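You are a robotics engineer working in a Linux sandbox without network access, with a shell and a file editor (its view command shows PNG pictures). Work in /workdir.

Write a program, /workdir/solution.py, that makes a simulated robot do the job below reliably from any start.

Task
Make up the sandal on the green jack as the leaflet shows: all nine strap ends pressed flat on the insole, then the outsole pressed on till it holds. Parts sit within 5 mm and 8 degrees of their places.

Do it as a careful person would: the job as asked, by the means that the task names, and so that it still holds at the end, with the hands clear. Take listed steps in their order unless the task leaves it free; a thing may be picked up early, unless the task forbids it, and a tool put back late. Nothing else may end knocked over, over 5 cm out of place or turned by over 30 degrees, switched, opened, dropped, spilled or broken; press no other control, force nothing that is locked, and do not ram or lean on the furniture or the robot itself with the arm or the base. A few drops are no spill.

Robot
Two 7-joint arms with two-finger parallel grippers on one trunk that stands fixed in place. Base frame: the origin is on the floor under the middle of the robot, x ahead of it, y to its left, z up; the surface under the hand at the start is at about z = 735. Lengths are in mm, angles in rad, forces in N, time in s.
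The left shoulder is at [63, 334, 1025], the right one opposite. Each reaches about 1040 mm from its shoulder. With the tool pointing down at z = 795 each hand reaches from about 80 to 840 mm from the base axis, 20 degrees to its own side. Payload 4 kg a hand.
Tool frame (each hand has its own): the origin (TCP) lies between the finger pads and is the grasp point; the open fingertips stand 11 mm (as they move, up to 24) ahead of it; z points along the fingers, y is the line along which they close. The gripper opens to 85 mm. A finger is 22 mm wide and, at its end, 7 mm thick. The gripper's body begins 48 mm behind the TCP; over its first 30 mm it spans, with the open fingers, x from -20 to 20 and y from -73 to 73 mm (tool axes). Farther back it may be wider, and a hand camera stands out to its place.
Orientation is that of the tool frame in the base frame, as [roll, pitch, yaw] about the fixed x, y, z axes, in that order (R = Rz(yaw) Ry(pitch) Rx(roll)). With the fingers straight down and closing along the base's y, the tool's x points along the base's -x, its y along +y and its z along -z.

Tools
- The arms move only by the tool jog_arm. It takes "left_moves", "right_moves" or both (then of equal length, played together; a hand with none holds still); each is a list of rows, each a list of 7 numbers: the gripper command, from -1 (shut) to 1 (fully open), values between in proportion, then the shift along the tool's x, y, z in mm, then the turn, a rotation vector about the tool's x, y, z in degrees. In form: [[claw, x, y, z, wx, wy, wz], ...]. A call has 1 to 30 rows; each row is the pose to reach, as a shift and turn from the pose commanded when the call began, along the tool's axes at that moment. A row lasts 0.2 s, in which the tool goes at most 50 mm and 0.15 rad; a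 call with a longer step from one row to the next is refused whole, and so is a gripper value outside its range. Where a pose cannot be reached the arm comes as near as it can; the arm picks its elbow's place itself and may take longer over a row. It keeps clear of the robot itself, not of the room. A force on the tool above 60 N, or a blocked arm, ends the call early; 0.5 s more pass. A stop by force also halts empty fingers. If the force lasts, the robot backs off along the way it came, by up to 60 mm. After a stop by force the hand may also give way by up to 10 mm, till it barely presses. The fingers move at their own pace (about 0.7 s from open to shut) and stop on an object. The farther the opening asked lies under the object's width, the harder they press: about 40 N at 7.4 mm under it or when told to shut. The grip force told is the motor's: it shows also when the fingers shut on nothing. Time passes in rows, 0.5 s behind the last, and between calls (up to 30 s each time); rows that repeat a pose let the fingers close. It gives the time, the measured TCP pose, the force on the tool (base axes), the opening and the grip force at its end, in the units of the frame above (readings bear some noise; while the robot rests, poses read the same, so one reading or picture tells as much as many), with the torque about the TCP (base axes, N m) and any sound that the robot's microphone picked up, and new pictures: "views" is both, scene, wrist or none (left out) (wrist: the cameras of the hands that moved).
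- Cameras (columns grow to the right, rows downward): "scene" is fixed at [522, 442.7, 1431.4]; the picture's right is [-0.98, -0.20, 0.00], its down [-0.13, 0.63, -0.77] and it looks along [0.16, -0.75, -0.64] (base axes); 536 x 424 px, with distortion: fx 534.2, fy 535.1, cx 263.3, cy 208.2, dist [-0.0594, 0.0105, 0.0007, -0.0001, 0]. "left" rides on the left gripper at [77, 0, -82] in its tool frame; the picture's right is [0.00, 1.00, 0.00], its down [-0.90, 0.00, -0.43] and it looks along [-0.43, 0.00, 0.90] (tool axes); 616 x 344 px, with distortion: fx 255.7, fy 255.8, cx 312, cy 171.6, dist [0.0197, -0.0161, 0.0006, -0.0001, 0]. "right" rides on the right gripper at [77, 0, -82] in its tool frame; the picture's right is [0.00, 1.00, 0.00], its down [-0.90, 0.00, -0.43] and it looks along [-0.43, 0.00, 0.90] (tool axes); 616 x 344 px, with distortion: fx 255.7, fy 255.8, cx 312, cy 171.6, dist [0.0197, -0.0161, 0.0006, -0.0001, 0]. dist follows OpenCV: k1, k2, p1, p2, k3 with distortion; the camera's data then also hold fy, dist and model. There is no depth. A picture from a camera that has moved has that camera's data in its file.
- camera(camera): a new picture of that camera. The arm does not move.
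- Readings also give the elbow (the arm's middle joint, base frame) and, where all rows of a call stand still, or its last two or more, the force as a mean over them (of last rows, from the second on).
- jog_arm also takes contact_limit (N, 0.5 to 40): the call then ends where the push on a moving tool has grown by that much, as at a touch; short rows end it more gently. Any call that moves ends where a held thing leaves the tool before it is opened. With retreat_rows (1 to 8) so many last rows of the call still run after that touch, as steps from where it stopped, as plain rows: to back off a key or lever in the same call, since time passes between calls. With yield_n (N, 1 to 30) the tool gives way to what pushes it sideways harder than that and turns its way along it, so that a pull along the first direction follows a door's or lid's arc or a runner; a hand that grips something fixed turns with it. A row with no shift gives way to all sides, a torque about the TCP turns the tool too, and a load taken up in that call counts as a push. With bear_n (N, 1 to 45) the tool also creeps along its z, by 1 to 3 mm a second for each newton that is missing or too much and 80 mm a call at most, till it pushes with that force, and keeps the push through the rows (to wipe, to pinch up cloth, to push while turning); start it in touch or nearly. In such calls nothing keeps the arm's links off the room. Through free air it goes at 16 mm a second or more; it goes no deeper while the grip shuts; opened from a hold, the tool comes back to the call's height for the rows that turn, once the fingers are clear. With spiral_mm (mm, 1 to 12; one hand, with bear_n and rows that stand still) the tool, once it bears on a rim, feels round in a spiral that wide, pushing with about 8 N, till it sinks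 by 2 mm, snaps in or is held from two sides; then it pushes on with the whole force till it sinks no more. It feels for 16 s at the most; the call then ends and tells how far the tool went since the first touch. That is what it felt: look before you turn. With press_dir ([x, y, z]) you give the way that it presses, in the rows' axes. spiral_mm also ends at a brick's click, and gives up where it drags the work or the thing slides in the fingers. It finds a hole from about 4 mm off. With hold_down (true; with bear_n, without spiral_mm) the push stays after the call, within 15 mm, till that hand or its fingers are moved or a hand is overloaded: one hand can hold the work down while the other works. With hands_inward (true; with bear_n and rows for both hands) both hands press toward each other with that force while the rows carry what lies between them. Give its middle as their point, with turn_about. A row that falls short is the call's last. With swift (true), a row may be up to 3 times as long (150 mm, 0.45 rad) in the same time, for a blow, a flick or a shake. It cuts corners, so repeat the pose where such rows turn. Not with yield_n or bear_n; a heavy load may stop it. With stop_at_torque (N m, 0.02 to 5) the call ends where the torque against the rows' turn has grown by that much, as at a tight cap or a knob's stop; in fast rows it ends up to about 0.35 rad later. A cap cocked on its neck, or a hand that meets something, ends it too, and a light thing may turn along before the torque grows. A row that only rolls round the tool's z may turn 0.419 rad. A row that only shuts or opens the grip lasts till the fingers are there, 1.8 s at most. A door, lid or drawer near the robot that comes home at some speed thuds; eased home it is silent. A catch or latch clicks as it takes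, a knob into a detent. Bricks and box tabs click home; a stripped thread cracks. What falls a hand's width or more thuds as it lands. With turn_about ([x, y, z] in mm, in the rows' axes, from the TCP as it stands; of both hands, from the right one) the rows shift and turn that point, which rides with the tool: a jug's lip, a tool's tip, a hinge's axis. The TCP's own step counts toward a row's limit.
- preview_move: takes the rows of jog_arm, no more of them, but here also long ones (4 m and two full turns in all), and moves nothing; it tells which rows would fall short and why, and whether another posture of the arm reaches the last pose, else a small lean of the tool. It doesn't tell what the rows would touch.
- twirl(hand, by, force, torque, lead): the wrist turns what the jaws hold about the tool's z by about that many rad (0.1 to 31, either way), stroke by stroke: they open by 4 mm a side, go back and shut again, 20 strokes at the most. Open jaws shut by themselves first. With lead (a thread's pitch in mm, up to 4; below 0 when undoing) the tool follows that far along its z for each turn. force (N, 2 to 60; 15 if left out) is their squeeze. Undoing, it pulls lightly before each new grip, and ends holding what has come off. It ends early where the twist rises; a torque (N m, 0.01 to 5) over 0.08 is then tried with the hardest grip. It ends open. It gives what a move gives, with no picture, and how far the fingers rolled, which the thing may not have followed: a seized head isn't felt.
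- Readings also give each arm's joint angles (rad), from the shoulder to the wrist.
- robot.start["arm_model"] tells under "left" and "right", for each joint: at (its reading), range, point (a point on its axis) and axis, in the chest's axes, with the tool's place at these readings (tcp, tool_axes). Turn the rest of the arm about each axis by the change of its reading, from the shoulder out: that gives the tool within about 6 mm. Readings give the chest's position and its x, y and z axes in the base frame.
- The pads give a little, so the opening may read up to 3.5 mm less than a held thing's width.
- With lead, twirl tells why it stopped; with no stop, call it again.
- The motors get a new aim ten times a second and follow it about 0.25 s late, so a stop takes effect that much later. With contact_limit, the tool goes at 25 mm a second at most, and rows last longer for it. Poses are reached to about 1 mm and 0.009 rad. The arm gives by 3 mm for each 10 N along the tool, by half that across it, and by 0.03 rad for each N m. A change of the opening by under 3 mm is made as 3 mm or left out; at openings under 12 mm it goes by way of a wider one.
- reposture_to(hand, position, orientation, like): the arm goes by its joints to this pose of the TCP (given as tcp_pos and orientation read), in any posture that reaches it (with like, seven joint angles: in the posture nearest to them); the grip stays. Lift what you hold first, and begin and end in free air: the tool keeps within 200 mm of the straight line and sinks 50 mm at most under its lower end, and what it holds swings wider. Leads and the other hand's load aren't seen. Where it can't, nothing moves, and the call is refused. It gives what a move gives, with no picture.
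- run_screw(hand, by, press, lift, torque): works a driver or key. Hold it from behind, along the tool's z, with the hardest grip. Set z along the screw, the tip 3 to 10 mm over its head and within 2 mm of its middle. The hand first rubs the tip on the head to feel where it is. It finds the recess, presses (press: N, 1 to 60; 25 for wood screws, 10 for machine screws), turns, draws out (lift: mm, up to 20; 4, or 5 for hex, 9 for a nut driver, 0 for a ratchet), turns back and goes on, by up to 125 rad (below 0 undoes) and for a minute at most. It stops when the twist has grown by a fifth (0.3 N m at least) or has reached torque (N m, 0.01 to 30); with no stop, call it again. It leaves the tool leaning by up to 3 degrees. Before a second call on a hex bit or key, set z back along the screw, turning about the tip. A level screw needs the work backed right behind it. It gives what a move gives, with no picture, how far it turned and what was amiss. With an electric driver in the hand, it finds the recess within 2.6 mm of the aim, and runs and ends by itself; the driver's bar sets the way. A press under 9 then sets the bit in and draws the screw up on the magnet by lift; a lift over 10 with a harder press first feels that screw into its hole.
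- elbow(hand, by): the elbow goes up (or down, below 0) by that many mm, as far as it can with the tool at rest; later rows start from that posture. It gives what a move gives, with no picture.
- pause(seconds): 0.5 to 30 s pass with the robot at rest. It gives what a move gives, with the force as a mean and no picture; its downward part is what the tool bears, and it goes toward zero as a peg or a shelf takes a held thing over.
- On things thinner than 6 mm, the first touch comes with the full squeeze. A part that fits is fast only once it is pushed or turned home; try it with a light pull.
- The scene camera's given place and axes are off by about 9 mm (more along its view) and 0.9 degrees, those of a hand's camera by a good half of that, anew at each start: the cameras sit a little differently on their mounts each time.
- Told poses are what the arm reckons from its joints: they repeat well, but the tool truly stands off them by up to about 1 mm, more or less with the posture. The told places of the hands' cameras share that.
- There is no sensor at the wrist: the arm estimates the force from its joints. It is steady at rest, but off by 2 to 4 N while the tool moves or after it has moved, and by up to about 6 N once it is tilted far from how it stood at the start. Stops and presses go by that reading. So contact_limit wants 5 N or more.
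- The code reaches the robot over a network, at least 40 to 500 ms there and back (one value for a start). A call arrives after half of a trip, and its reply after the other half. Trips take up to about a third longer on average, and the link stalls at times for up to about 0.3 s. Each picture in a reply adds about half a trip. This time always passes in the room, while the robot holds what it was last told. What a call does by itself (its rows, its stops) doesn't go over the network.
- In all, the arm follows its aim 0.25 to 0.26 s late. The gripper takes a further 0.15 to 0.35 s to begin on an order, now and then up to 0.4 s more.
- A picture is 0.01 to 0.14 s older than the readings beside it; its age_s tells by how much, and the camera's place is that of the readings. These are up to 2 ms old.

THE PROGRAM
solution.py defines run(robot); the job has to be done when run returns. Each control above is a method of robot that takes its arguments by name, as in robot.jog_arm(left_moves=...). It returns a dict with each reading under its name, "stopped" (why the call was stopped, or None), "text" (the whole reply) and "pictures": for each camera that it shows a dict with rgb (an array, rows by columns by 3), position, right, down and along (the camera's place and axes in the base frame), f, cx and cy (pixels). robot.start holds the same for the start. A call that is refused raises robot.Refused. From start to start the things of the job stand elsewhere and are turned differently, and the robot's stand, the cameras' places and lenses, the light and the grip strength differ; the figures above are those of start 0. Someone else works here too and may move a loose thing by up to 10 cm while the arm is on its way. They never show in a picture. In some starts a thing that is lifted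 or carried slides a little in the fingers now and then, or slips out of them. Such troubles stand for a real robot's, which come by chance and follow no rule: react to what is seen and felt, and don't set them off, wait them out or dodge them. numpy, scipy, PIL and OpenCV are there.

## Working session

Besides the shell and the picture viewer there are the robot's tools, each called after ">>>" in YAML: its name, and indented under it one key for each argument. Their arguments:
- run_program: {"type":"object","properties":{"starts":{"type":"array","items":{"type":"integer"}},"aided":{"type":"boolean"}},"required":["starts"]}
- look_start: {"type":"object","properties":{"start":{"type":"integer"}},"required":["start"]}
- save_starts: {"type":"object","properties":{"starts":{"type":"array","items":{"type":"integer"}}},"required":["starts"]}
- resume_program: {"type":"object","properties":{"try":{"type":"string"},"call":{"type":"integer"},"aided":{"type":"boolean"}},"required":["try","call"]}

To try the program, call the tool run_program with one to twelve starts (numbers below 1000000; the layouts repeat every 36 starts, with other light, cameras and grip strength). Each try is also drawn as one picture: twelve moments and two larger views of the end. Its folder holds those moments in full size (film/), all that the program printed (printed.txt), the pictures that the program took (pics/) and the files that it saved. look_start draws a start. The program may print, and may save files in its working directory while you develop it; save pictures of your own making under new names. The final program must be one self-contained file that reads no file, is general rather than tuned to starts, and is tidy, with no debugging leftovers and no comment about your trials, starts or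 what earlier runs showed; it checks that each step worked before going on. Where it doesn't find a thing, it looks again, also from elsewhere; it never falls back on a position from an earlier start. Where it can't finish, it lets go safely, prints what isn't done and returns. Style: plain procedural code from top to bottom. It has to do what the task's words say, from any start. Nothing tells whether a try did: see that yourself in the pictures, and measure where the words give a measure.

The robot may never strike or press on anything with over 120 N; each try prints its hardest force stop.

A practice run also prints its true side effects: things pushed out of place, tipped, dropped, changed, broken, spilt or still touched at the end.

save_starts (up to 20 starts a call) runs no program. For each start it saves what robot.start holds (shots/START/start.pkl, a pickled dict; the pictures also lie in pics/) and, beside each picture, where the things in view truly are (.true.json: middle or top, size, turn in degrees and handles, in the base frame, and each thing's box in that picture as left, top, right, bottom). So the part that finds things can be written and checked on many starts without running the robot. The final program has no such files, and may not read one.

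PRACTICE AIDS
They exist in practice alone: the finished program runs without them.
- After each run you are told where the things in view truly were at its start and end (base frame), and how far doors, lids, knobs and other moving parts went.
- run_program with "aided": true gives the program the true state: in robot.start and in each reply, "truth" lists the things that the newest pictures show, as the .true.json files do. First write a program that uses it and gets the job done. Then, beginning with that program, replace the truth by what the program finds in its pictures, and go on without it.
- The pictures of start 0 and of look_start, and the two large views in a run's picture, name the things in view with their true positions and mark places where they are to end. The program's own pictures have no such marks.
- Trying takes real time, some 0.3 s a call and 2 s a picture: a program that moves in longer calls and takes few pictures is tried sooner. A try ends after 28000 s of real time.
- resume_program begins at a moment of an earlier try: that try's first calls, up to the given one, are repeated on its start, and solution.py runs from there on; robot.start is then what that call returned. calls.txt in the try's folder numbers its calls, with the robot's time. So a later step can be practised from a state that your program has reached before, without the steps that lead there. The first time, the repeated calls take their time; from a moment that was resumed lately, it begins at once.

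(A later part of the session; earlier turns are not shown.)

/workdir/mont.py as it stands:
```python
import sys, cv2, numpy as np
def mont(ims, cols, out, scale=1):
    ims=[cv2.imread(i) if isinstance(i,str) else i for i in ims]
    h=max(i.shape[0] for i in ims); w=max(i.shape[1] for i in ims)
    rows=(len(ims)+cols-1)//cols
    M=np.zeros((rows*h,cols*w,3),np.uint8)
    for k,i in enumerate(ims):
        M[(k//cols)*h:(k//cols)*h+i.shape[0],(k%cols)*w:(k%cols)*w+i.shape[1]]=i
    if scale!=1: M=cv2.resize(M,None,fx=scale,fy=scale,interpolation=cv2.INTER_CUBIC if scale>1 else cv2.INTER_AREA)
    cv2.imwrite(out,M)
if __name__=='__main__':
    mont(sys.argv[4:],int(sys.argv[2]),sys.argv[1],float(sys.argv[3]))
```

View /workdir/v/a.png

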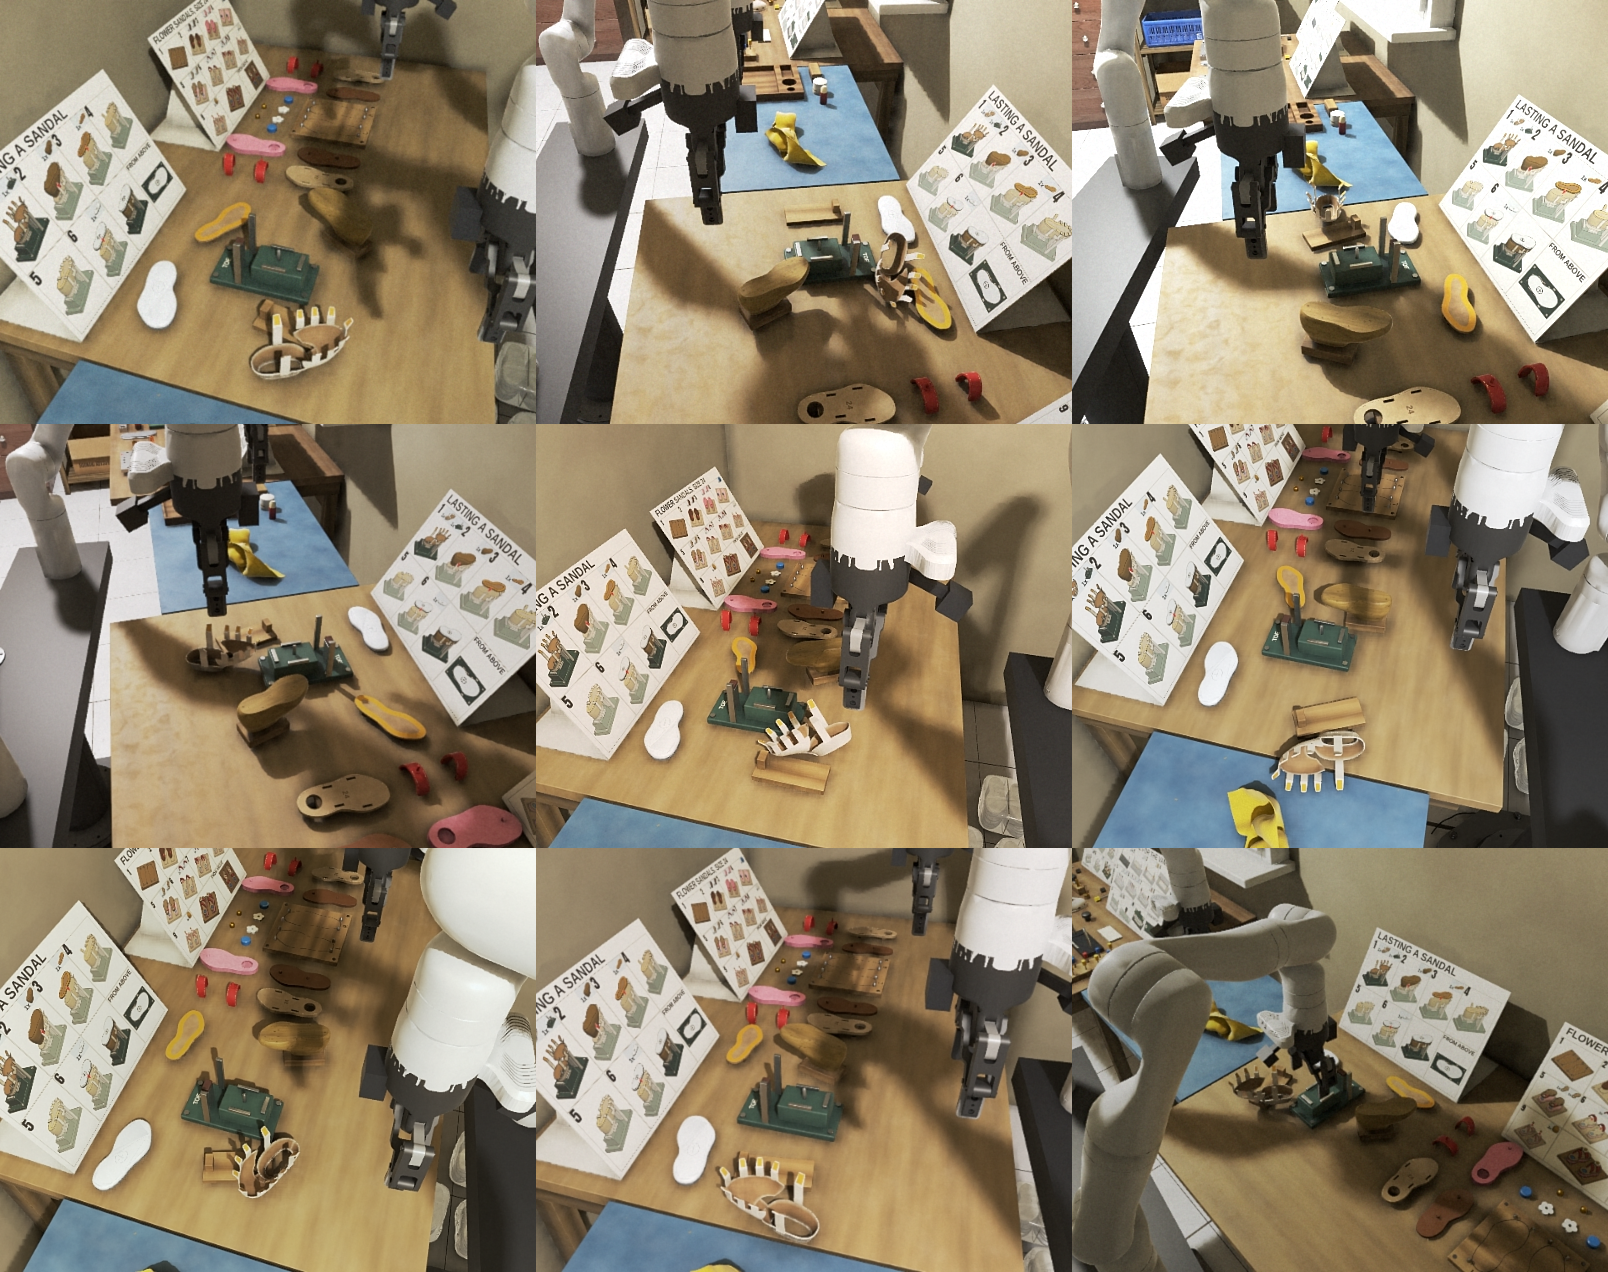

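View /workdir/v/b.png

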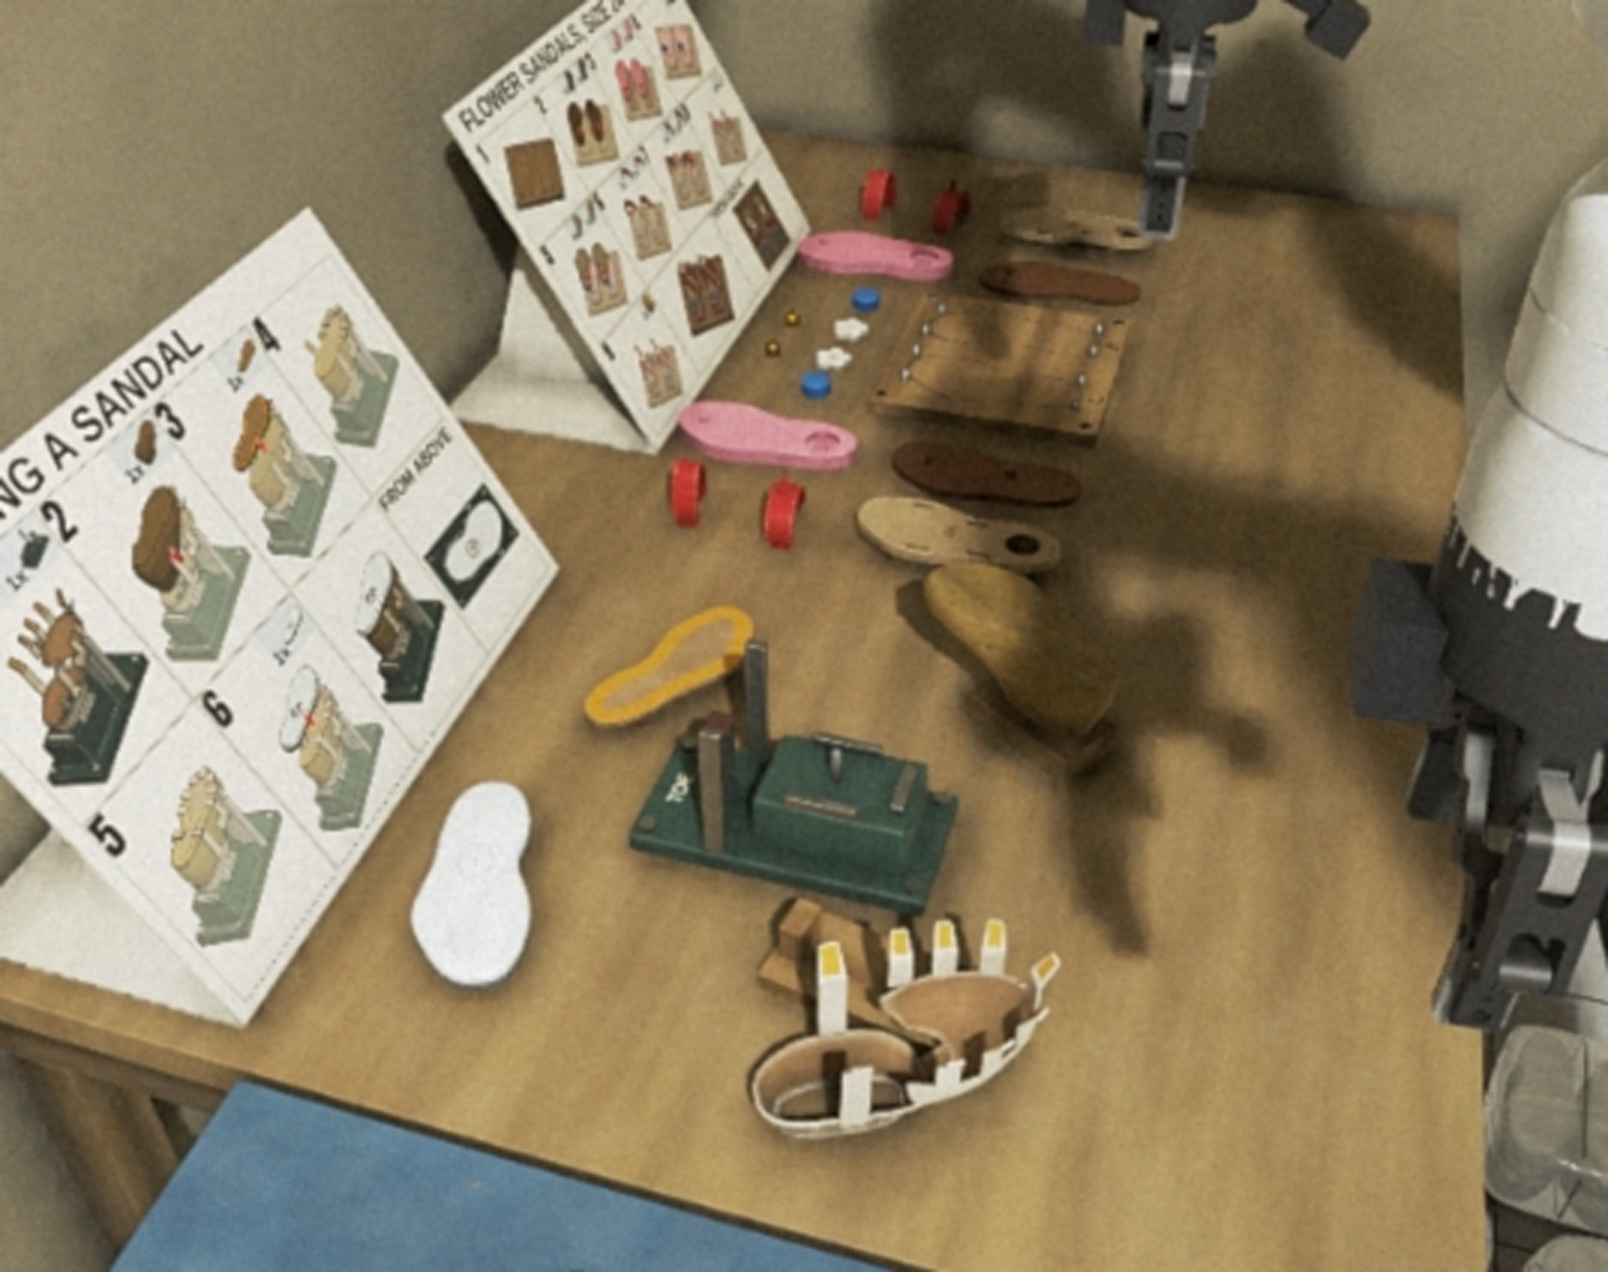

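```bash
cd /workdir; cat > tt.py <<'E'
import json,glob,pickle,sys
for s in range(int(sys.argv[1]),int(sys.argv[2])):
    T={}
    for f in glob.glob(f'shots/{s}/pics/*.true.json'):
        for t in json.load(open(f))['things']: T[t['name']]=t
    st=pickle.load(open(f'shots/{s}/start.pkl','rb'))
    print('---',s,'L',st['left_tcp_pos'],'R',st['right_tcp_pos'],'cam',st['pictures']['scene']['position'])
    for n,t in sorted(T.items()):
        if 'strap end' in n: continue
        print('   ',n,t['centre'],t.get('size'),t.get('yaw'),t.get('tilt'),t.get('foot_top_z'))
E
python3 tt.py 0 20
```

```text
--- 0 L [373.2, 47.2, 1031.5] R [485.9, -455.8, 1053.5] cam [ 522.   442.7 1431.4]
    cemented insole [759.0, -328.0, 749.0] [143.0, 59.0, 4.0] -123.0 0 [747.0, 751.0]
    drilled last [536.0, -341.0, 786.0] [145.0, 60.0, 63.0] -38.0 0 [755.0, 818.0]
    filled outsole [824.0, -131.0, 742.0] [151.0, 67.0, 14.0] 102.0 0 [735.0, 749.0]
    left footbed [593.0, -507.0, 750.0] [151.0, 67.0, 7.0] -6.0 0 [747.0, 754.0]
    moulded upper [567.0, -36.0, 769.0] [148.0, 73.0, 69.0] -157.0 0 [735.0, 804.0]
    peg block [517.0, -327.0, 753.0] [85.0, 50.0, 36.0] -38.0 0 [735.0, 771.0]
    rib rest [593.0, -507.0, 741.0] [85.0, 36.0, 12.0] -6.0 0 [735.0, 747.0]
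--- 1 L [453.8, 74.0, 1046.6] R [437.2, -322.7, 1116.8] cam [ 489.  -740.6 1465.3]
    cemented insole [793.0, -228.0, 749.0] [143.0, 59.0, 4.0] -89.0 0 [747.0, 751.0]
    drilled last [507.0, -213.0, 786.0] [145.0, 60.0, 63.0] 27.0 0 [755.0, 818.0]
    filled outsole [782.0, -6.0, 742.0] [151.0, 67.0, 14.0] -88.0 0 [735.0, 750.0]
    left footbed [604.0, -424.0, 750.0] [151.0, 67.0, 7.0] 2.0 0 [747.0, 754.0]
    moulded upper [734.0, -162.0, 771.0] [148.0, 73.0, 69.0] -117.0 37 [695.0, 847.0]
    peg block [487.0, -224.0, 753.0] [85.0, 50.0, 36.0] 27.0 0 [735.0, 771.0]
    polishing cloth [564.0, 314.0, 755.0] None None None None
    rib rest [604.0, -424.0, 741.0] [85.0, 36.0, 12.0] 2.0 0 [735.0, 747.0]
    toe rest [603.0, 27.0, 753.0] [125.0, 56.0, 36.0] 2.0 0 [735.0, 771.0]
--- 2 L [411.4, 205.5, 1113.7] R [476.0, -262.3, 1031.3] cam [ 564.4 -704.  1356.2]
    cemented insole [775.0, -104.0, 749.0] [143.0, 59.0, 4.0] -98.0 0 [747.0, 751.0]
    drilled last [574.0, -201.0, 786.0] [145.0, 60.0, 63.0] -15.0 0 [755.0, 818.0]
    filled outsole [708.0, 145.0, 742.0] [151.0, 67.0, 14.0] -101.0 0 [735.0, 750.0]
    left footbed [660.0, -321.0, 750.0] [151.0, 67.0, 7.0] 13.0 0 [747.0, 754.0]
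    moulded upper [534.0, 167.0, 769.0] [148.0, 73.0, 69.0] -92.0 0 [735.0, 804.0]
    peg block [551.0, -196.0, 753.0] [85.0, 50.0, 36.0] -15.0 0 [735.0, 771.0]
    rib rest [659.0, -321.0, 741.0] [85.0, 36.0, 12.0] 13.0 0 [735.0, 747.0]
--- 3 L [540.1, 62.7, 1100.9] R [441.5, -317.1, 1117.4] cam [ 440.  -805.5 1465.9]
    cemented insole [741.0, -267.0, 749.0] [143.0, 59.0, 4.0] -51.0 0 [747.0, 751.0]
    drilled last [531.0, -241.0, 786.0] [145.0, 60.0, 63.0] 23.0 0 [755.0, 818.0]
    filled outsole [785.0, -11.0, 742.0] [151.0, 67.0, 14.0] 94.0 0 [735.0, 749.0]
    left footbed [616.0, -412.0, 750.0] [151.0, 67.0, 7.0] 6.0 0 [747.0, 754.0]
    moulded upper [444.0, -80.0, 769.0] [148.0, 73.0, 69.0] -15.0 0 [735.0, 804.0]
    peg block [510.0, -251.0, 753.0] [85.0, 50.0, 36.0] 23.0 0 [735.0, 771.0]
    toe rest [507.0, -5.0, 753.0] [125.0, 56.0, 36.0] 18.0 0 [735.0, 771.0]
--- 4 L [442.9, 123.3, 1076.5] R [489.4, -391.8, 1032.9] cam [ 399.3  534.9 1398.6]
    cemented insole [753.0, -289.0, 749.0] [143.0, 59.0, 4.0] -68.0 0 [747.0, 751.0]
    drilled last [577.0, -268.0, 786.0] [145.0, 60.0, 63.0] 33.0 0 [755.0, 818.0]
    filled outsole [821.0, -36.0, 742.0] [151.0, 67.0, 14.0] 105.0 0 [735.0, 749.0]
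    left footbed [642.0, -423.0, 750.0] [151.0, 67.0, 7.0] 1.0 0 [747.0, 754.0]
    left tread sole [644.0, -523.0, 742.0] [151.0, 67.0, 14.0] 1.0 0 [735.0, 749.0]
    moulded upper [540.0, -59.0, 770.0] [148.0, 73.0, 69.0] 27.0 35 [695.0, 844.0]
    peg block [558.0, -281.0, 753.0] [85.0, 50.0, 36.0] 33.0 0 [735.0, 771.0]
    rib rest [641.0, -423.0, 741.0] [85.0, 36.0, 12.0] 1.0 0 [735.0, 747.0]
    toe rest [560.0, 3.0, 753.0] [125.0, 56.0, 36.0] 0.0 0 [735.0, 771.0]
--- 5 L [375.4, 17.0, 1124.4] R [518.2, -354.1, 1020.0] cam [ 454.6  398.6 1522.2]
    cemented insole [681.0, -358.0, 749.0] [143.0, 59.0, 4.0] -67.0 0 [747.0, 751.0]
    drilled last [526.0, -292.0, 786.0] [145.0, 60.0, 63.0] 1.0 0 [755.0, 818.0]
    filled outsole [770.0, -103.0, 742.0] [151.0, 67.0, 14.0] -86.0 0 [735.0, 750.0]
    left footbed [561.0, -503.0, 750.0] [151.0, 67.0, 7.0] -3.0 0 [747.0, 754.0]
    left instep strap [765.0, -507.0, 758.0] [28.0, 39.0, 46.0] -3.0 0 [735.0, 781.0]
    left toe strap [690.0, -505.0, 759.0] [30.0, 55.0, 48.0] -3.0 0 [735.0, 783.0]
    left tread sole [555.0, -603.0, 742.0] [151.0, 67.0, 14.0] -3.0 0 [735.0, 749.0]
    moulded upper [533.0, 36.0, 765.0] [148.0, 73.0, 69.0] 11.0 69 [715.0, 815.0]
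    peg block [503.0, -293.0, 753.0] [85.0, 50.0, 36.0] 1.0 0 [735.0, 771.0]
    rib rest [560.0, -503.0, 741.0] [85.0, 36.0, 12.0] -3.0 0 [735.0, 747.0]
    toe rest [539.0, -44.0, 753.0] [125.0, 56.0, 36.0] 24.0 0 [735.0, 771.0]
--- 6 L [375.0, 30.7, 1126.9] R [432.7, -382.0, 1094.2] cam [ 464.6  316.3 1601.7]
    cemented insole [768.0, -361.0, 749.0] [143.0, 59.0, 4.0] -99.0 0 [747.0, 751.0]
    drilled last [535.0, -360.0, 786.0] [145.0, 60.0, 63.0] 14.0 0 [755.0, 818.0]
    filled outsole [795.0, -67.0, 742.0] [151.0, 67.0, 14.0] -107.0 0 [735.0, 750.0]
    left footbed [569.0, -499.0, 750.0] [151.0, 67.0, 7.0] -5.0 0 [747.0, 754.0]
    moulded upper [530.0, -85.0, 781.0] [148.0, 73.0, 69.0] 62.0 0 [747.0, 816.0]
    peg block [513.0, -366.0, 753.0] [85.0, 50.0, 36.0] 14.0 0 [735.0, 771.0]
    rib rest [568.0, -498.0, 741.0] [85.0, 36.0, 12.0] -5.0 0 [735.0, 747.0]
--- 7 L [374.4, 38.6, 1060.1] R [420.4, -344.4, 1076.3] cam [ 461.1  462.5 1378. ]
    cemented insole [745.0, -393.0, 749.0] [143.0, 59.0, 4.0] -98.0 0 [747.0, 751.0]
    drilled last [590.0, -352.0, 786.0] [145.0, 60.0, 63.0] -24.0 0 [755.0, 818.0]
    filled outsole [753.0, -89.0, 742.0] [151.0, 67.0, 14.0] -81.0 0 [735.0, 750.0]
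    left footbed [554.0, -502.0, 750.0] [151.0, 67.0, 7.0] -4.0 0 [747.0, 754.0]
    moulded upper [586.0, 19.0, 769.0] [148.0, 73.0, 69.0] -18.0 0 [735.0, 804.0]
    peg block [568.0, -343.0, 753.0] [85.0, 50.0, 36.0] -24.0 0 [735.0, 771.0]
    rib rest [554.0, -501.0, 741.0] [85.0, 36.0, 12.0] -4.0 0 [735.0, 747.0]
--- 8 L [447.1, 107.1, 1094.8] R [477.1, -260.8, 1018.4] cam [ 115.5 -863.6 1729.5]
    cemented insole [786.0, -222.0, 749.0] [143.0, 59.0, 4.0] -83.0 0 [747.0, 751.0]
    drilled last [669.0, -271.0, 786.0] [145.0, 60.0, 63.0] -29.0 0 [755.0, 818.0]
    filled outsole [679.0, 42.0, 742.0] [151.0, 67.0, 14.0] -81.0 0 [735.0, 750.0]
    left footbed [617.0, -417.0, 750.0] [151.0, 67.0, 7.0] 7.0 0 [747.0, 754.0]
    moulded upper [484.0, -31.0, 781.0] [148.0, 73.0, 69.0] 150.0 0 [747.0, 816.0]
    peg block [649.0, -261.0, 753.0] [85.0, 50.0, 36.0] -29.0 0 [735.0, 771.0]
    rib rest [617.0, -417.0, 741.0] [85.0, 36.0, 12.0] 7.0 0 [735.0, 747.0]
--- 9 L [376.3, -9.6, 1112.9] R [465.4, -420.0, 1098.2] cam [ 429.3 -886.2 1355.7]
    cemented insole [782.0, -316.0, 749.0] [143.0, 59.0, 4.0] -89.0 0 [747.0, 751.0]
    drilled last [534.0, -333.0, 786.0] [145.0, 60.0, 63.0] -25.0 0 [755.0, 818.0]
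    filled outsole [745.0, -134.0, 742.0] [151.0, 67.0, 14.0] -73.0 0 [735.0, 750.0]
    left footbed [643.0, -515.0, 750.0] [151.0, 67.0, 7.0] 10.0 0 [747.0, 754.0]
    moulded upper [516.0, -135.0, 766.0] [148.0, 73.0, 69.0] -122.0 58 [694.0, 838.0]
    peg block [513.0, -324.0, 753.0] [85.0, 50.0, 36.0] -25.0 0 [735.0, 771.0]
    rib rest [642.0, -515.0, 741.0] [85.0, 36.0, 12.0] 10.0 0 [735.0, 747.0]
--- 10 L [446.3, 110.8, 1045.1] R [509.1, -428.0, 1052.9] cam [ 370.8  463.2 1461.3]
    cemented insole [790.0, -203.0, 749.0] [143.0, 59.0, 4.0] -94.0 0 [747.0, 751.0]
    drilled last [599.0, -289.0, 786.0] [145.0, 60.0, 63.0] 29.0 0 [755.0, 818.0]
    filled outsole [696.0, -8.0, 742.0] [151.0, 67.0, 14.0] 101.0 0 [735.0, 749.0]
    left footbed [614.0, -459.0, 750.0] [151.0, 67.0, 7.0] 4.0 0 [747.0, 754.0]
    moulded upper [437.0, -59.0, 769.0] [148.0, 73.0, 69.0] -136.0 40 [691.0, 847.0]
    peg block [580.0, -300.0, 753.0] [85.0, 50.0, 36.0] 29.0 0 [735.0, 771.0]
    polishing cloth [554.0, 278.0, 755.0] None None None None
    rib rest [613.0, -459.0, 741.0] [85.0, 36.0, 12.0] 4.0 0 [735.0, 747.0]
    toe rest [550.0, -37.0, 753.0] [125.0, 56.0, 36.0] 4.0 0 [735.0, 771.0]
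--- 11 L [449.3, 97.6, 1122.1] R [443.9, -313.7, 1110.3] cam [ 385.  -765.4 1412.9]
    cemented insole [775.0, -127.0, 749.0] [143.0, 59.0, 4.0] -72.0 0 [747.0, 751.0]
    drilled last [682.0, -300.0, 786.0] [145.0, 60.0, 63.0] 24.0 0 [755.0, 818.0]
    filled outsole [725.0, 39.0, 742.0] [151.0, 67.0, 14.0] -72.0 0 [735.0, 750.0]
    moulded upper [496.0, -87.0, 769.0] [148.0, 73.0, 69.0] -87.0 0 [735.0, 804.0]
    peg block [661.0, -310.0, 753.0] [85.0, 50.0, 36.0] 24.0 0 [735.0, 771.0]
    polishing cloth [490.0, 298.0, 755.0] None None None None
    toe rest [574.0, 20.0, 753.0] [125.0, 56.0, 36.0] 11.0 0 [735.0, 771.0]
--- 12 L [437.7, 141.2, 1075.2] R [440.6, -318.5, 1122.6] cam [ 148.6  673.  1749.3]
    cemented insole [768.0, -270.0, 749.0] [143.0, 59.0, 4.0] -64.0 0 [747.0, 751.0]
    drilled last [598.0, -244.0, 786.0] [145.0, 60.0, 63.0] -15.0 0 [755.0, 818.0]
    filled outsole [742.0, -22.0, 742.0] [151.0, 67.0, 14.0] -68.0 0 [735.0, 750.0]
    moulded upper [460.0, 81.0, 770.0] [148.0, 73.0, 69.0] 75.0 38 [695.0, 845.0]
    peg block [576.0, -239.0, 753.0] [85.0, 50.0, 36.0] -15.0 0 [735.0, 771.0]
    polishing cloth [555.0, 319.0, 755.0] None None None None
    toe rest [466.0, 0.0, 753.0] [125.0, 56.0, 36.0] -19.0 0 [735.0, 771.0]
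--- 13 L [375.5, 17.0, 1119.6] R [488.6, -431.2, 1028.1] cam [ 328.8  423.6 1380.1]
    cemented insole [685.0, -417.0, 749.0] [143.0, 59.0, 4.0] -63.0 0 [747.0, 751.0]
    drilled last [495.0, -293.0, 786.0] [145.0, 60.0, 63.0] -1.0 0 [755.0, 818.0]
    filled outsole [765.0, -127.0, 742.0] [151.0, 67.0, 14.0] -70.0 0 [735.0, 750.0]
    left footbed [558.0, -540.0, 750.0] [151.0, 67.0, 7.0] -9.0 0 [747.0, 754.0]
    left toe strap [687.0, -556.0, 759.0] [30.0, 55.0, 48.0] -9.0 0 [735.0, 783.0]
    left tread sole [542.0, -639.0, 742.0] [151.0, 67.0, 14.0] -9.0 0 [735.0, 749.0]
    moulded upper [543.0, -110.0, 781.0] [148.0, 73.0, 69.0] -51.0 0 [747.0, 816.0]
    peg block [472.0, -293.0, 753.0] [85.0, 50.0, 36.0] -1.0 0 [735.0, 771.0]
    rib rest [558.0, -540.0, 741.0] [85.0, 36.0, 12.0] -9.0 0 [735.0, 747.0]
--- 14 L [454.5, 69.1, 1092.7] R [473.9, -266.2, 1066.4] cam [ 418.3 -672.4 1492.8]
    cemented insole [778.0, -308.0, 749.0] [143.0, 59.0, 4.0] -86.0 0 [747.0, 751.0]
    drilled last [609.0, -250.0, 786.0] [145.0, 60.0, 63.0] 25.0 0 [755.0, 818.0]
    filled outsole [770.0, -2.0, 742.0] [151.0, 67.0, 14.0] -92.0 0 [735.0, 750.0]
    left footbed [624.0, -454.0, 750.0] [151.0, 67.0, 7.0] 3.0 0 [747.0, 754.0]
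    moulded upper [602.0, 31.0, 769.0] [148.0, 73.0, 69.0] -58.0 0 [735.0, 804.0]
    peg block [589.0, -260.0, 753.0] [85.0, 50.0, 36.0] 25.0 0 [735.0, 771.0]
    toe rest [612.0, -50.0, 753.0] [125.0, 56.0, 36.0] -2.0 0 [735.0, 771.0]
--- 15 L [538.1, 73.6, 1038.6] R [470.4, -272.0, 1050.6] cam [  237.7 -1007.8  1564.6]
    cemented insole [778.0, -236.0, 749.0] [143.0, 59.0, 4.0] -88.0 0 [747.0, 751.0]
    drilled last [642.0, -295.0, 786.0] [145.0, 60.0, 63.0] 21.0 0 [755.0, 818.0]
    filled outsole [754.0, 0.0, 742.0] [151.0, 67.0, 14.0] -89.0 0 [735.0, 749.0]
    moulded upper [608.0, -49.0, 771.0] [148.0, 73.0, 69.0] -19.0 30 [700.0, 841.0]
    peg block [621.0, -303.0, 753.0] [85.0, 50.0, 36.0] 21.0 0 [735.0, 771.0]
    polishing cloth [560.0, 295.0, 755.0] None None None None
    toe rest [600.0, 8.0, 753.0] [125.0, 56.0, 36.0] 3.0 0 [735.0, 771.0]
--- 16 L [519.4, 159.6, 1019.9] R [490.7, -234.0, 1041.2] cam [ 279.9 -672.3 1421.8]
    cemented insole [770.0, -109.0, 749.0] [143.0, 59.0, 4.0] -71.0 0 [747.0, 751.0]
    drilled last [529.0, -234.0, 786.0] [145.0, 60.0, 63.0] 31.0 0 [755.0, 818.0]
    filled outsole [774.0, 69.0, 742.0] [151.0, 67.0, 14.0] -80.0 0 [735.0, 750.0]
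    moulded upper [490.0, 148.0, 763.0] [148.0, 73.0, 69.0] -129.0 66 [705.0, 821.0]
    peg block [510.0, -246.0, 753.0] [85.0, 50.0, 36.0] 31.0 0 [735.0, 771.0]
    polishing cloth [514.0, 366.0, 755.0] None None None None
    toe rest [611.0, 119.0, 753.0] [125.0, 56.0, 36.0] 14.0 0 [735.0, 771.0]
--- 17 L [534.7, 98.6, 1023.1] R [413.3, -202.0, 1107.0] cam [ 296.  -675.1 1443.5]
    cemented insole [799.0, -160.0, 749.0] [143.0, 59.0, 4.0] -76.0 0 [747.0, 751.0]
    drilled last [678.0, -267.0, 786.0] [145.0, 60.0, 63.0] 10.0 0 [755.0, 818.0]
    filled outsole [756.0, 37.0, 742.0] [151.0, 67.0, 14.0] -67.0 0 [735.0, 750.0]
    moulded upper [472.0, 57.0, 763.0] [148.0, 73.0, 69.0] -119.0 66 [705.0, 821.0]
    peg block [655.0, -272.0, 753.0] [85.0, 50.0, 36.0] 10.0 0 [735.0, 771.0]
    polishing cloth [532.0, 327.0, 755.0] None None None None
    toe rest [593.0, 54.0, 753.0] [125.0, 56.0, 36.0] 43.0 0 [735.0, 771.0]
--- 18 L [444.8, 116.2, 1065.5] R [442.5, -316.5, 1053.9] cam [ 451.5  421.5 1479.9]
    cemented insole [737.0, -319.0, 749.0] [143.0, 59.0, 4.0] -107.0 0 [747.0, 751.0]
    drilled last [595.0, -274.0, 786.0] [145.0, 60.0, 63.0] 23.0 0 [755.0, 818.0]
    filled outsole [738.0, -38.0, 742.0] [151.0, 67.0, 14.0] -81.0 0 [735.0, 750.0]
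    left footbed [567.0, -463.0, 750.0] [151.0, 67.0, 7.0] -1.0 0 [747.0, 754.0]
    moulded upper [546.0, 17.0, 781.0] [148.0, 73.0, 69.0] 129.0 0 [747.0, 816.0]
    peg block [574.0, -284.0, 753.0] [85.0, 50.0, 36.0] 23.0 0 [735.0, 771.0]
    rib rest [567.0, -463.0, 741.0] [85.0, 36.0, 12.0] -1.0 0 [735.0, 747.0]
--- 19 L [454.3, 69.1, 1032.3] R [512.4, -383.9, 1051.5] cam [ 297.9  492.8 1418.2]
    cemented insole [773.0, -184.0, 749.0] [143.0, 59.0, 4.0] -87.0 0 [747.0, 751.0]
    drilled last [647.0, -273.0, 786.0] [145.0, 60.0, 63.0] 37.0 0 [755.0, 818.0]
    filled outsole [709.0, 69.0, 742.0] [151.0, 67.0, 14.0] -89.0 0 [735.0, 749.0]
    left footbed [587.0, -394.0, 750.0] [151.0, 67.0, 7.0] 4.0 0 [747.0, 754.0]
    moulded upper [497.0, -14.0, 770.0] [148.0, 73.0, 69.0] -134.0 38 [695.0, 845.0]
    rib rest [587.0, -394.0, 741.0] [85.0, 36.0, 12.0] 4.0 0 [735.0, 747.0]
    toe rest [562.0, 90.0, 753.0] [125.0, 56.0, 36.0] 18.0 0 [735.0, 771.0]
```

>>> save_starts:
  starts: [20,21,22,23,24,25,26,27,28,29,30,31,32,33,34,35,36,37]

```text
shots/20: start.pkl, pics/000_scene.true.json, pics/000_right.true.json, pics/000_left.true.json
shots/21: start.pkl, pics/000_scene.true.json, pics/000_right.true.json, pics/000_left.true.json
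shots/22: start.pkl, pics/000_scene.true.json, pics/000_right.true.json, pics/000_left.true.json
shots/23: start.pkl, pics/000_scene.true.json, pics/000_right.true.json, pics/000_left.true.json
shots/24: start.pkl, pics/000_scene.true.json, pics/000_right.true.json, pics/000_left.true.json
shots/25: start.pkl, pics/000_scene.true.json, pics/000_right.true.json, pics/000_left.true.json
shots/26: start.pkl, pics/000_scene.true.json, pics/000_right.true.json, pics/000_left.true.json
shots/27: start.pkl, pics/000_scene.true.json, pics/000_right.true.json, pics/000_left.true.json
shots/28: start.pkl, pics/000_scene.true.json, pics/000_right.true.json, pics/000_left.true.json
shots/29: start.pkl, pics/000_scene.true.json, pics/000_right.true.json, pics/000_left.true.json
shots/30: start.pkl, pics/000_scene.true.json, pics/000_right.true.json, pics/000_left.true.json
shots/31: start.pkl, pics/000_scene.true.json, pics/000_right.true.json, pics/000_left.true.json
shots/32: start.pkl, pics/000_scene.true.json, pics/000_right.true.json, pics/000_left.true.json
shots/33: start.pkl, pics/000_scene.true.json, pics/000_right.true.json, pics/000_left.true.json
shots/34: start.pkl, pics/000_scene.true.json, pics/000_right.true.json, pics/000_left.true.json
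shots/35: start.pkl, pics/000_scene.true.json, pics/000_right.true.json, pics/000_left.true.json
shots/36: start.pkl, pics/000_scene.true.json, pics/000_right.true.json, pics/000_left.true.json
shots/37: start.pkl, pics/000_scene.true.json, pics/000_right.true.json, pics/000_left.true.json
```

```bash
cd /workdir; python3 tt.py 20 38 | grep -E -- "---|upper|last|insole|outsole|toe rest"; python3 mont.py v/a.png 3 1 shots/{9,10,11,12,13,14,15,16,17}/pics/000_scene.png;  python3 mont.py v/b.png 3 1 shots/{18,19,20,21,22,23,24,25,26}/pics/000_scene.png; python3 mont.py v/c.png 3 1 shots/{27,28,29,30,31,32,33,34,35}/pics/000_scene.png
```

```text
--- 20 L [451.3, -87.6, 1085.3] R [351.1, -535.4, 1065.7] cam [ 251.6 -922.1 1391.7]
    cemented insole [794.0, -368.0, 749.0] [143.0, 59.0, 4.0] -100.0 0 [747.0, 751.0]
    drilled last [605.0, -413.0, 786.0] [145.0, 60.0, 63.0] 0.0 0 [755.0, 818.0]
    filled outsole [688.0, -447.0, 742.0] [151.0, 67.0, 14.0] 78.0 0 [735.0, 749.0]
    moulded upper [542.0, -225.0, 769.0] [148.0, 73.0, 69.0] -5.0 0 [735.0, 804.0]
    toe rest [646.0, -156.0, 753.0] [125.0, 56.0, 36.0] -8.0 0 [735.0, 771.0]
--- 21 L [445.4, 116.7, 1058.3] R [432.9, -329.2, 1070.0] cam [ 378.1  557.1 1329.9]
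    cemented insole [754.0, -237.0, 749.0] [143.0, 59.0, 4.0] -97.0 0 [747.0, 751.0]
    drilled last [592.0, -232.0, 786.0] [145.0, 60.0, 63.0] 3.0 0 [755.0, 818.0]
    filled outsole [738.0, 45.0, 742.0] [151.0, 67.0, 14.0] -79.0 0 [735.0, 750.0]
    moulded upper [689.0, -3.0, 769.0] [148.0, 73.0, 69.0] 125.0 0 [735.0, 804.0]
    toe rest [556.0, 52.0, 753.0] [125.0, 56.0, 36.0] 11.0 0 [735.0, 771.0]
--- 22 L [471.9, 565.7, 1027.2] R [489.7, -402.2, 1092.0] cam [  31.7  824.  1240.3]
    cemented insole [749.0, -337.0, 749.0] [143.0, 59.0, 4.0] -85.0 0 [747.0, 751.0]
    drilled last [613.0, -325.0, 786.0] [145.0, 60.0, 63.0] -24.0 0 [755.0, 818.0]
    filled outsole [710.0, 27.0, 742.0] [151.0, 67.0, 14.0] 116.0 0 [735.0, 749.0]
    moulded upper [600.0, 24.0, 769.0] [148.0, 73.0, 69.0] -55.0 0 [735.0, 804.0]
--- 23 L [539.1, 68.9, 1085.2] R [452.5, -300.9, 1044.4] cam [ 333.7  467.5 1487.6]
    cemented insole [816.0, -235.0, 749.0] [143.0, 59.0, 4.0] -88.0 0 [747.0, 751.0]
    drilled last [666.0, -249.0, 786.0] [145.0, 60.0, 63.0] 43.0 0 [755.0, 818.0]
    filled outsole [749.0, 11.0, 742.0] [151.0, 67.0, 14.0] -81.0 0 [735.0, 749.0]
    moulded upper [534.0, 24.0, 765.0] [148.0, 73.0, 69.0] 144.0 64 [701.0, 829.0]
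    toe rest [565.0, -53.0, 753.0] [125.0, 56.0, 36.0] 27.0 0 [735.0, 771.0]
--- 24 L [374.6, 32.3, 1025.1] R [478.9, -441.1, 1023.5] cam [ 262.2  688.5 1648.7]
    cemented insole [729.0, -299.0, 749.0] [143.0, 59.0, 4.0] -64.0 0 [747.0, 751.0]
    drilled last [574.0, -347.0, 786.0] [145.0, 60.0, 63.0] -5.0 0 [755.0, 818.0]
    filled outsole [764.0, -38.0, 742.0] [151.0, 67.0, 14.0] -85.0 0 [735.0, 750.0]
    moulded upper [559.0, -73.0, 771.0] [148.0, 73.0, 69.0] -40.0 37 [695.0, 848.0]
    toe rest [576.0, -16.0, 753.0] [125.0, 56.0, 36.0] 3.0 0 [735.0, 771.0]
--- 25 L [374.7, 37.8, 1033.4] R [438.6, -321.0, 1102.6] cam [ 360.2  303.7 1588.8]
    cemented insole [733.0, -308.0, 749.0] [143.0, 59.0, 4.0] -91.0 0 [747.0, 751.0]
    drilled last [550.0, -285.0, 786.0] [145.0, 60.0, 63.0] 14.0 0 [755.0, 818.0]
    filled outsole [738.0, -12.0, 742.0] [151.0, 67.0, 14.0] 81.0 0 [735.0, 749.0]
    moulded upper [547.0, 72.0, 769.0] [148.0, 73.0, 69.0] -173.0 0 [735.0, 804.0]
    toe rest [587.0, -13.0, 753.0] [125.0, 56.0, 36.0] -1.0 0 [735.0, 771.0]
--- 26 L [447.4, 106.7, 1113.8] R [418.9, -189.6, 1087.7] cam [ 350.4  -19.1 1722.7]
    cemented insole [780.0, -173.0, 749.0] [143.0, 59.0, 4.0] -77.0 0 [747.0, 751.0]
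    drilled last [536.0, -192.0, 786.0] [145.0, 60.0, 63.0] 10.0 0 [755.0, 818.0]
    filled outsole [734.0, 72.0, 742.0] [151.0, 67.0, 14.0] -69.0 0 [735.0, 750.0]
    moulded upper [539.0, 18.0, 764.0] [148.0, 73.0, 69.0] 10.0 63 [707.0, 821.0]
    toe rest [542.0, 77.0, 753.0] [125.0, 56.0, 36.0] -6.0 0 [735.0, 771.0]
--- 27 L [454.8, 70.8, 1059.6] R [463.4, -285.1, 1063.3] cam [ 470.5  527.9 1422. ]
    cemented insole [790.0, -325.0, 749.0] [143.0, 59.0, 4.0] -112.0 0 [747.0, 751.0]
    drilled last [624.0, -292.0, 786.0] [145.0, 60.0, 63.0] 6.0 0 [755.0, 818.0]
    filled outsole [781.0, -20.0, 742.0] [151.0, 67.0, 14.0] -94.0 0 [735.0, 750.0]
    moulded upper [498.0, 31.0, 769.0] [148.0, 73.0, 69.0] -35.0 0 [735.0, 804.0]
    toe rest [526.0, -31.0, 753.0] [125.0, 56.0, 36.0] -16.0 0 [735.0, 771.0]
--- 28 L [450.0, 93.8, 1050.1] R [491.7, -317.1, 1058.8] cam [ 483.2 -753.9 1514.1]
    cemented insole [751.0, -228.0, 749.0] [143.0, 59.0, 4.0] -103.0 0 [747.0, 751.0]
    drilled last [580.0, -286.0, 786.0] [145.0, 60.0, 63.0] 4.0 0 [755.0, 818.0]
    filled outsole [718.0, -1.0, 742.0] [151.0, 67.0, 14.0] 105.0 0 [735.0, 749.0]
    moulded upper [417.0, -72.0, 765.0] [148.0, 73.0, 69.0] 130.0 69 [715.0, 815.0]
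    toe rest [510.0, -31.0, 753.0] [125.0, 56.0, 36.0] 4.0 0 [735.0, 771.0]
--- 29 L [436.3, 146.1, 1127.8] R [463.6, -283.6, 1074.8] cam [ 394.9  507.9 1552.2]
    cemented insole [794.0, -232.0, 749.0] [143.0, 59.0, 4.0] -83.0 0 [747.0, 751.0]
    drilled last [638.0, -256.0, 786.0] [145.0, 60.0, 63.0] -30.0 0 [755.0, 818.0]
    filled outsole [747.0, 3.0, 742.0] [151.0, 67.0, 14.0] -73.0 0 [735.0, 750.0]
    moulded upper [405.0, 97.0, 769.0] [148.0, 73.0, 69.0] -65.0 0 [735.0, 804.0]
--- 30 L [447.6, 106.7, 1083.6] R [407.1, -213.2, 1093.7] cam [ 517.7 -618.5 1605.9]
    cemented insole [805.0, -218.0, 749.0] [143.0, 59.0, 4.0] -45.0 0 [747.0, 751.0]
    drilled last [565.0, -236.0, 786.0] [145.0, 60.0, 63.0] 3.0 0 [755.0, 818.0]
    filled outsole [741.0, 56.0, 742.0] [151.0, 67.0, 14.0] -86.0 0 [735.0, 750.0]
    moulded upper [586.0, -50.0, 769.0] [148.0, 73.0, 69.0] 35.0 0 [735.0, 804.0]
    toe rest [620.0, 27.0, 753.0] [125.0, 56.0, 36.0] 14.0 0 [735.0, 771.0]
--- 31 L [543.3, 5.9, 1079.7] R [493.3, -387.0, 1049.3] cam [ 173.  -943.2 1811.5]
    cemented insole [747.0, -349.0, 749.0] [143.0, 59.0, 4.0] -91.0 0 [747.0, 751.0]
    drilled last [619.0, -328.0, 786.0] [145.0, 60.0, 63.0] -27.0 0 [755.0, 818.0]
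    filled outsole [788.0, -130.0, 742.0] [151.0, 67.0, 14.0] 104.0 0 [735.0, 749.0]
    moulded upper [471.0, -41.0, 781.0] [148.0, 73.0, 69.0] 20.0 0 [747.0, 816.0]
    toe rest [526.0, -50.0, 753.0] [125.0, 56.0, 36.0] 5.0 0 [735.0, 771.0]
--- 32 L [509.6, 269.3, 1028.2] R [429.7, -165.2, 1125.2] cam [ 711.9 -495.7 1559. ]
    cemented insole [921.0, -35.0, 749.0] [143.0, 59.0, 4.0] -67.0 0 [747.0, 751.0]
    drilled last [760.0, -78.0, 786.0] [145.0, 60.0, 63.0] 7.0 0 [755.0, 818.0]
    filled outsole [804.0, 253.0, 742.0] [151.0, 67.0, 14.0] -58.0 0 [735.0, 750.0]
    moulded upper [646.0, 91.0, 769.0] [148.0, 73.0, 69.0] -2.0 0 [735.0, 804.0]
    toe rest [663.0, 156.0, 753.0] [125.0, 56.0, 36.0] -4.0 0 [735.0, 771.0]
--- 33 L [442.1, 125.7, 1090.6] R [506.4, -283.7, 1049.0] cam [ 530.  -526.7 1593.6]
    cemented insole [799.0, -98.0, 749.0] [143.0, 59.0, 4.0] -80.0 0 [747.0, 751.0]
    drilled last [714.0, -289.0, 786.0] [145.0, 60.0, 63.0] 21.0 0 [755.0, 818.0]
    filled outsole [766.0, 92.0, 742.0] [151.0, 67.0, 14.0] 91.0 0 [735.0, 749.0]
    moulded upper [652.0, 102.0, 763.0] [148.0, 73.0, 69.0] 148.0 66 [705.0, 821.0]
--- 34 L [374.8, 32.2, 1059.1] R [443.6, -370.9, 1124.6] cam [ 486.7  265.2 1579.5]
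    cemented insole [804.0, -341.0, 749.0] [143.0, 59.0, 4.0] -95.0 0 [747.0, 751.0]
    drilled last [658.0, -426.0, 786.0] [145.0, 60.0, 63.0] -21.0 0 [755.0, 818.0]
    filled outsole [830.0, -133.0, 742.0] [151.0, 67.0, 14.0] -85.0 0 [735.0, 750.0]
    moulded upper [648.0, -132.0, 781.0] [148.0, 73.0, 69.0] -35.0 0 [747.0, 816.0]
--- 35 L [520.1, 157.8, 1036.9] R [452.5, -300.9, 1048.6] cam [ 423.9  501.4 1428.2]
    cemented insole [812.0, -174.0, 749.0] [143.0, 59.0, 4.0] -94.0 0 [747.0, 751.0]
    drilled last [683.0, -251.0, 786.0] [145.0, 60.0, 63.0] -26.0 0 [755.0, 818.0]
    filled outsole [688.0, 48.0, 742.0] [151.0, 67.0, 14.0] -83.0 0 [735.0, 750.0]
    moulded upper [616.0, 9.0, 769.0] [148.0, 73.0, 69.0] 142.0 0 [735.0, 804.0]
    toe rest [507.0, 67.0, 753.0] [125.0, 56.0, 36.0] 7.0 0 [735.0, 771.0]
--- 36 L [539.0, 66.5, 1087.6] R [412.7, -354.1, 1099.7] cam [ 222.1  710.4 1595.9]
    cemented insole [759.0, -328.0, 749.0] [143.0, 59.0, 4.0] -123.0 0 [747.0, 751.0]
    drilled last [536.0, -341.0, 786.0] [145.0, 60.0, 63.0] -38.0 0 [755.0, 818.0]
    filled outsole [824.0, -131.0, 742.0] [151.0, 67.0, 14.0] 102.0 0 [735.0, 749.0]
    moulded upper [567.0, -36.0, 769.0] [148.0, 73.0, 69.0] -157.0 0 [735.0, 804.0]
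    toe rest [583.0, -103.0, 753.0] [125.0, 56.0, 36.0] -16.0 0 [735.0, 771.0]
--- 37 L [451.4, 87.7, 1114.5] R [426.4, -337.2, 1074.5] cam [ 271.7 -777.9 1334. ]
    cemented insole [793.0, -228.0, 749.0] [143.0, 59.0, 4.0] -89.0 0 [747.0, 751.0]
    drilled last [507.0, -213.0, 786.0] [145.0, 60.0, 63.0] 27.0 0 [755.0, 818.0]
    filled outsole [782.0, -6.0, 742.0] [151.0, 67.0, 14.0] -88.0 0 [735.0, 750.0]
    moulded upper [734.0, -162.0, 771.0] [148.0, 73.0, 69.0] -117.0 37 [695.0, 847.0]
    toe rest [603.0, 27.0, 753.0] [125.0, 56.0, 36.0] 2.0 0 [735.0, 771.0]
```

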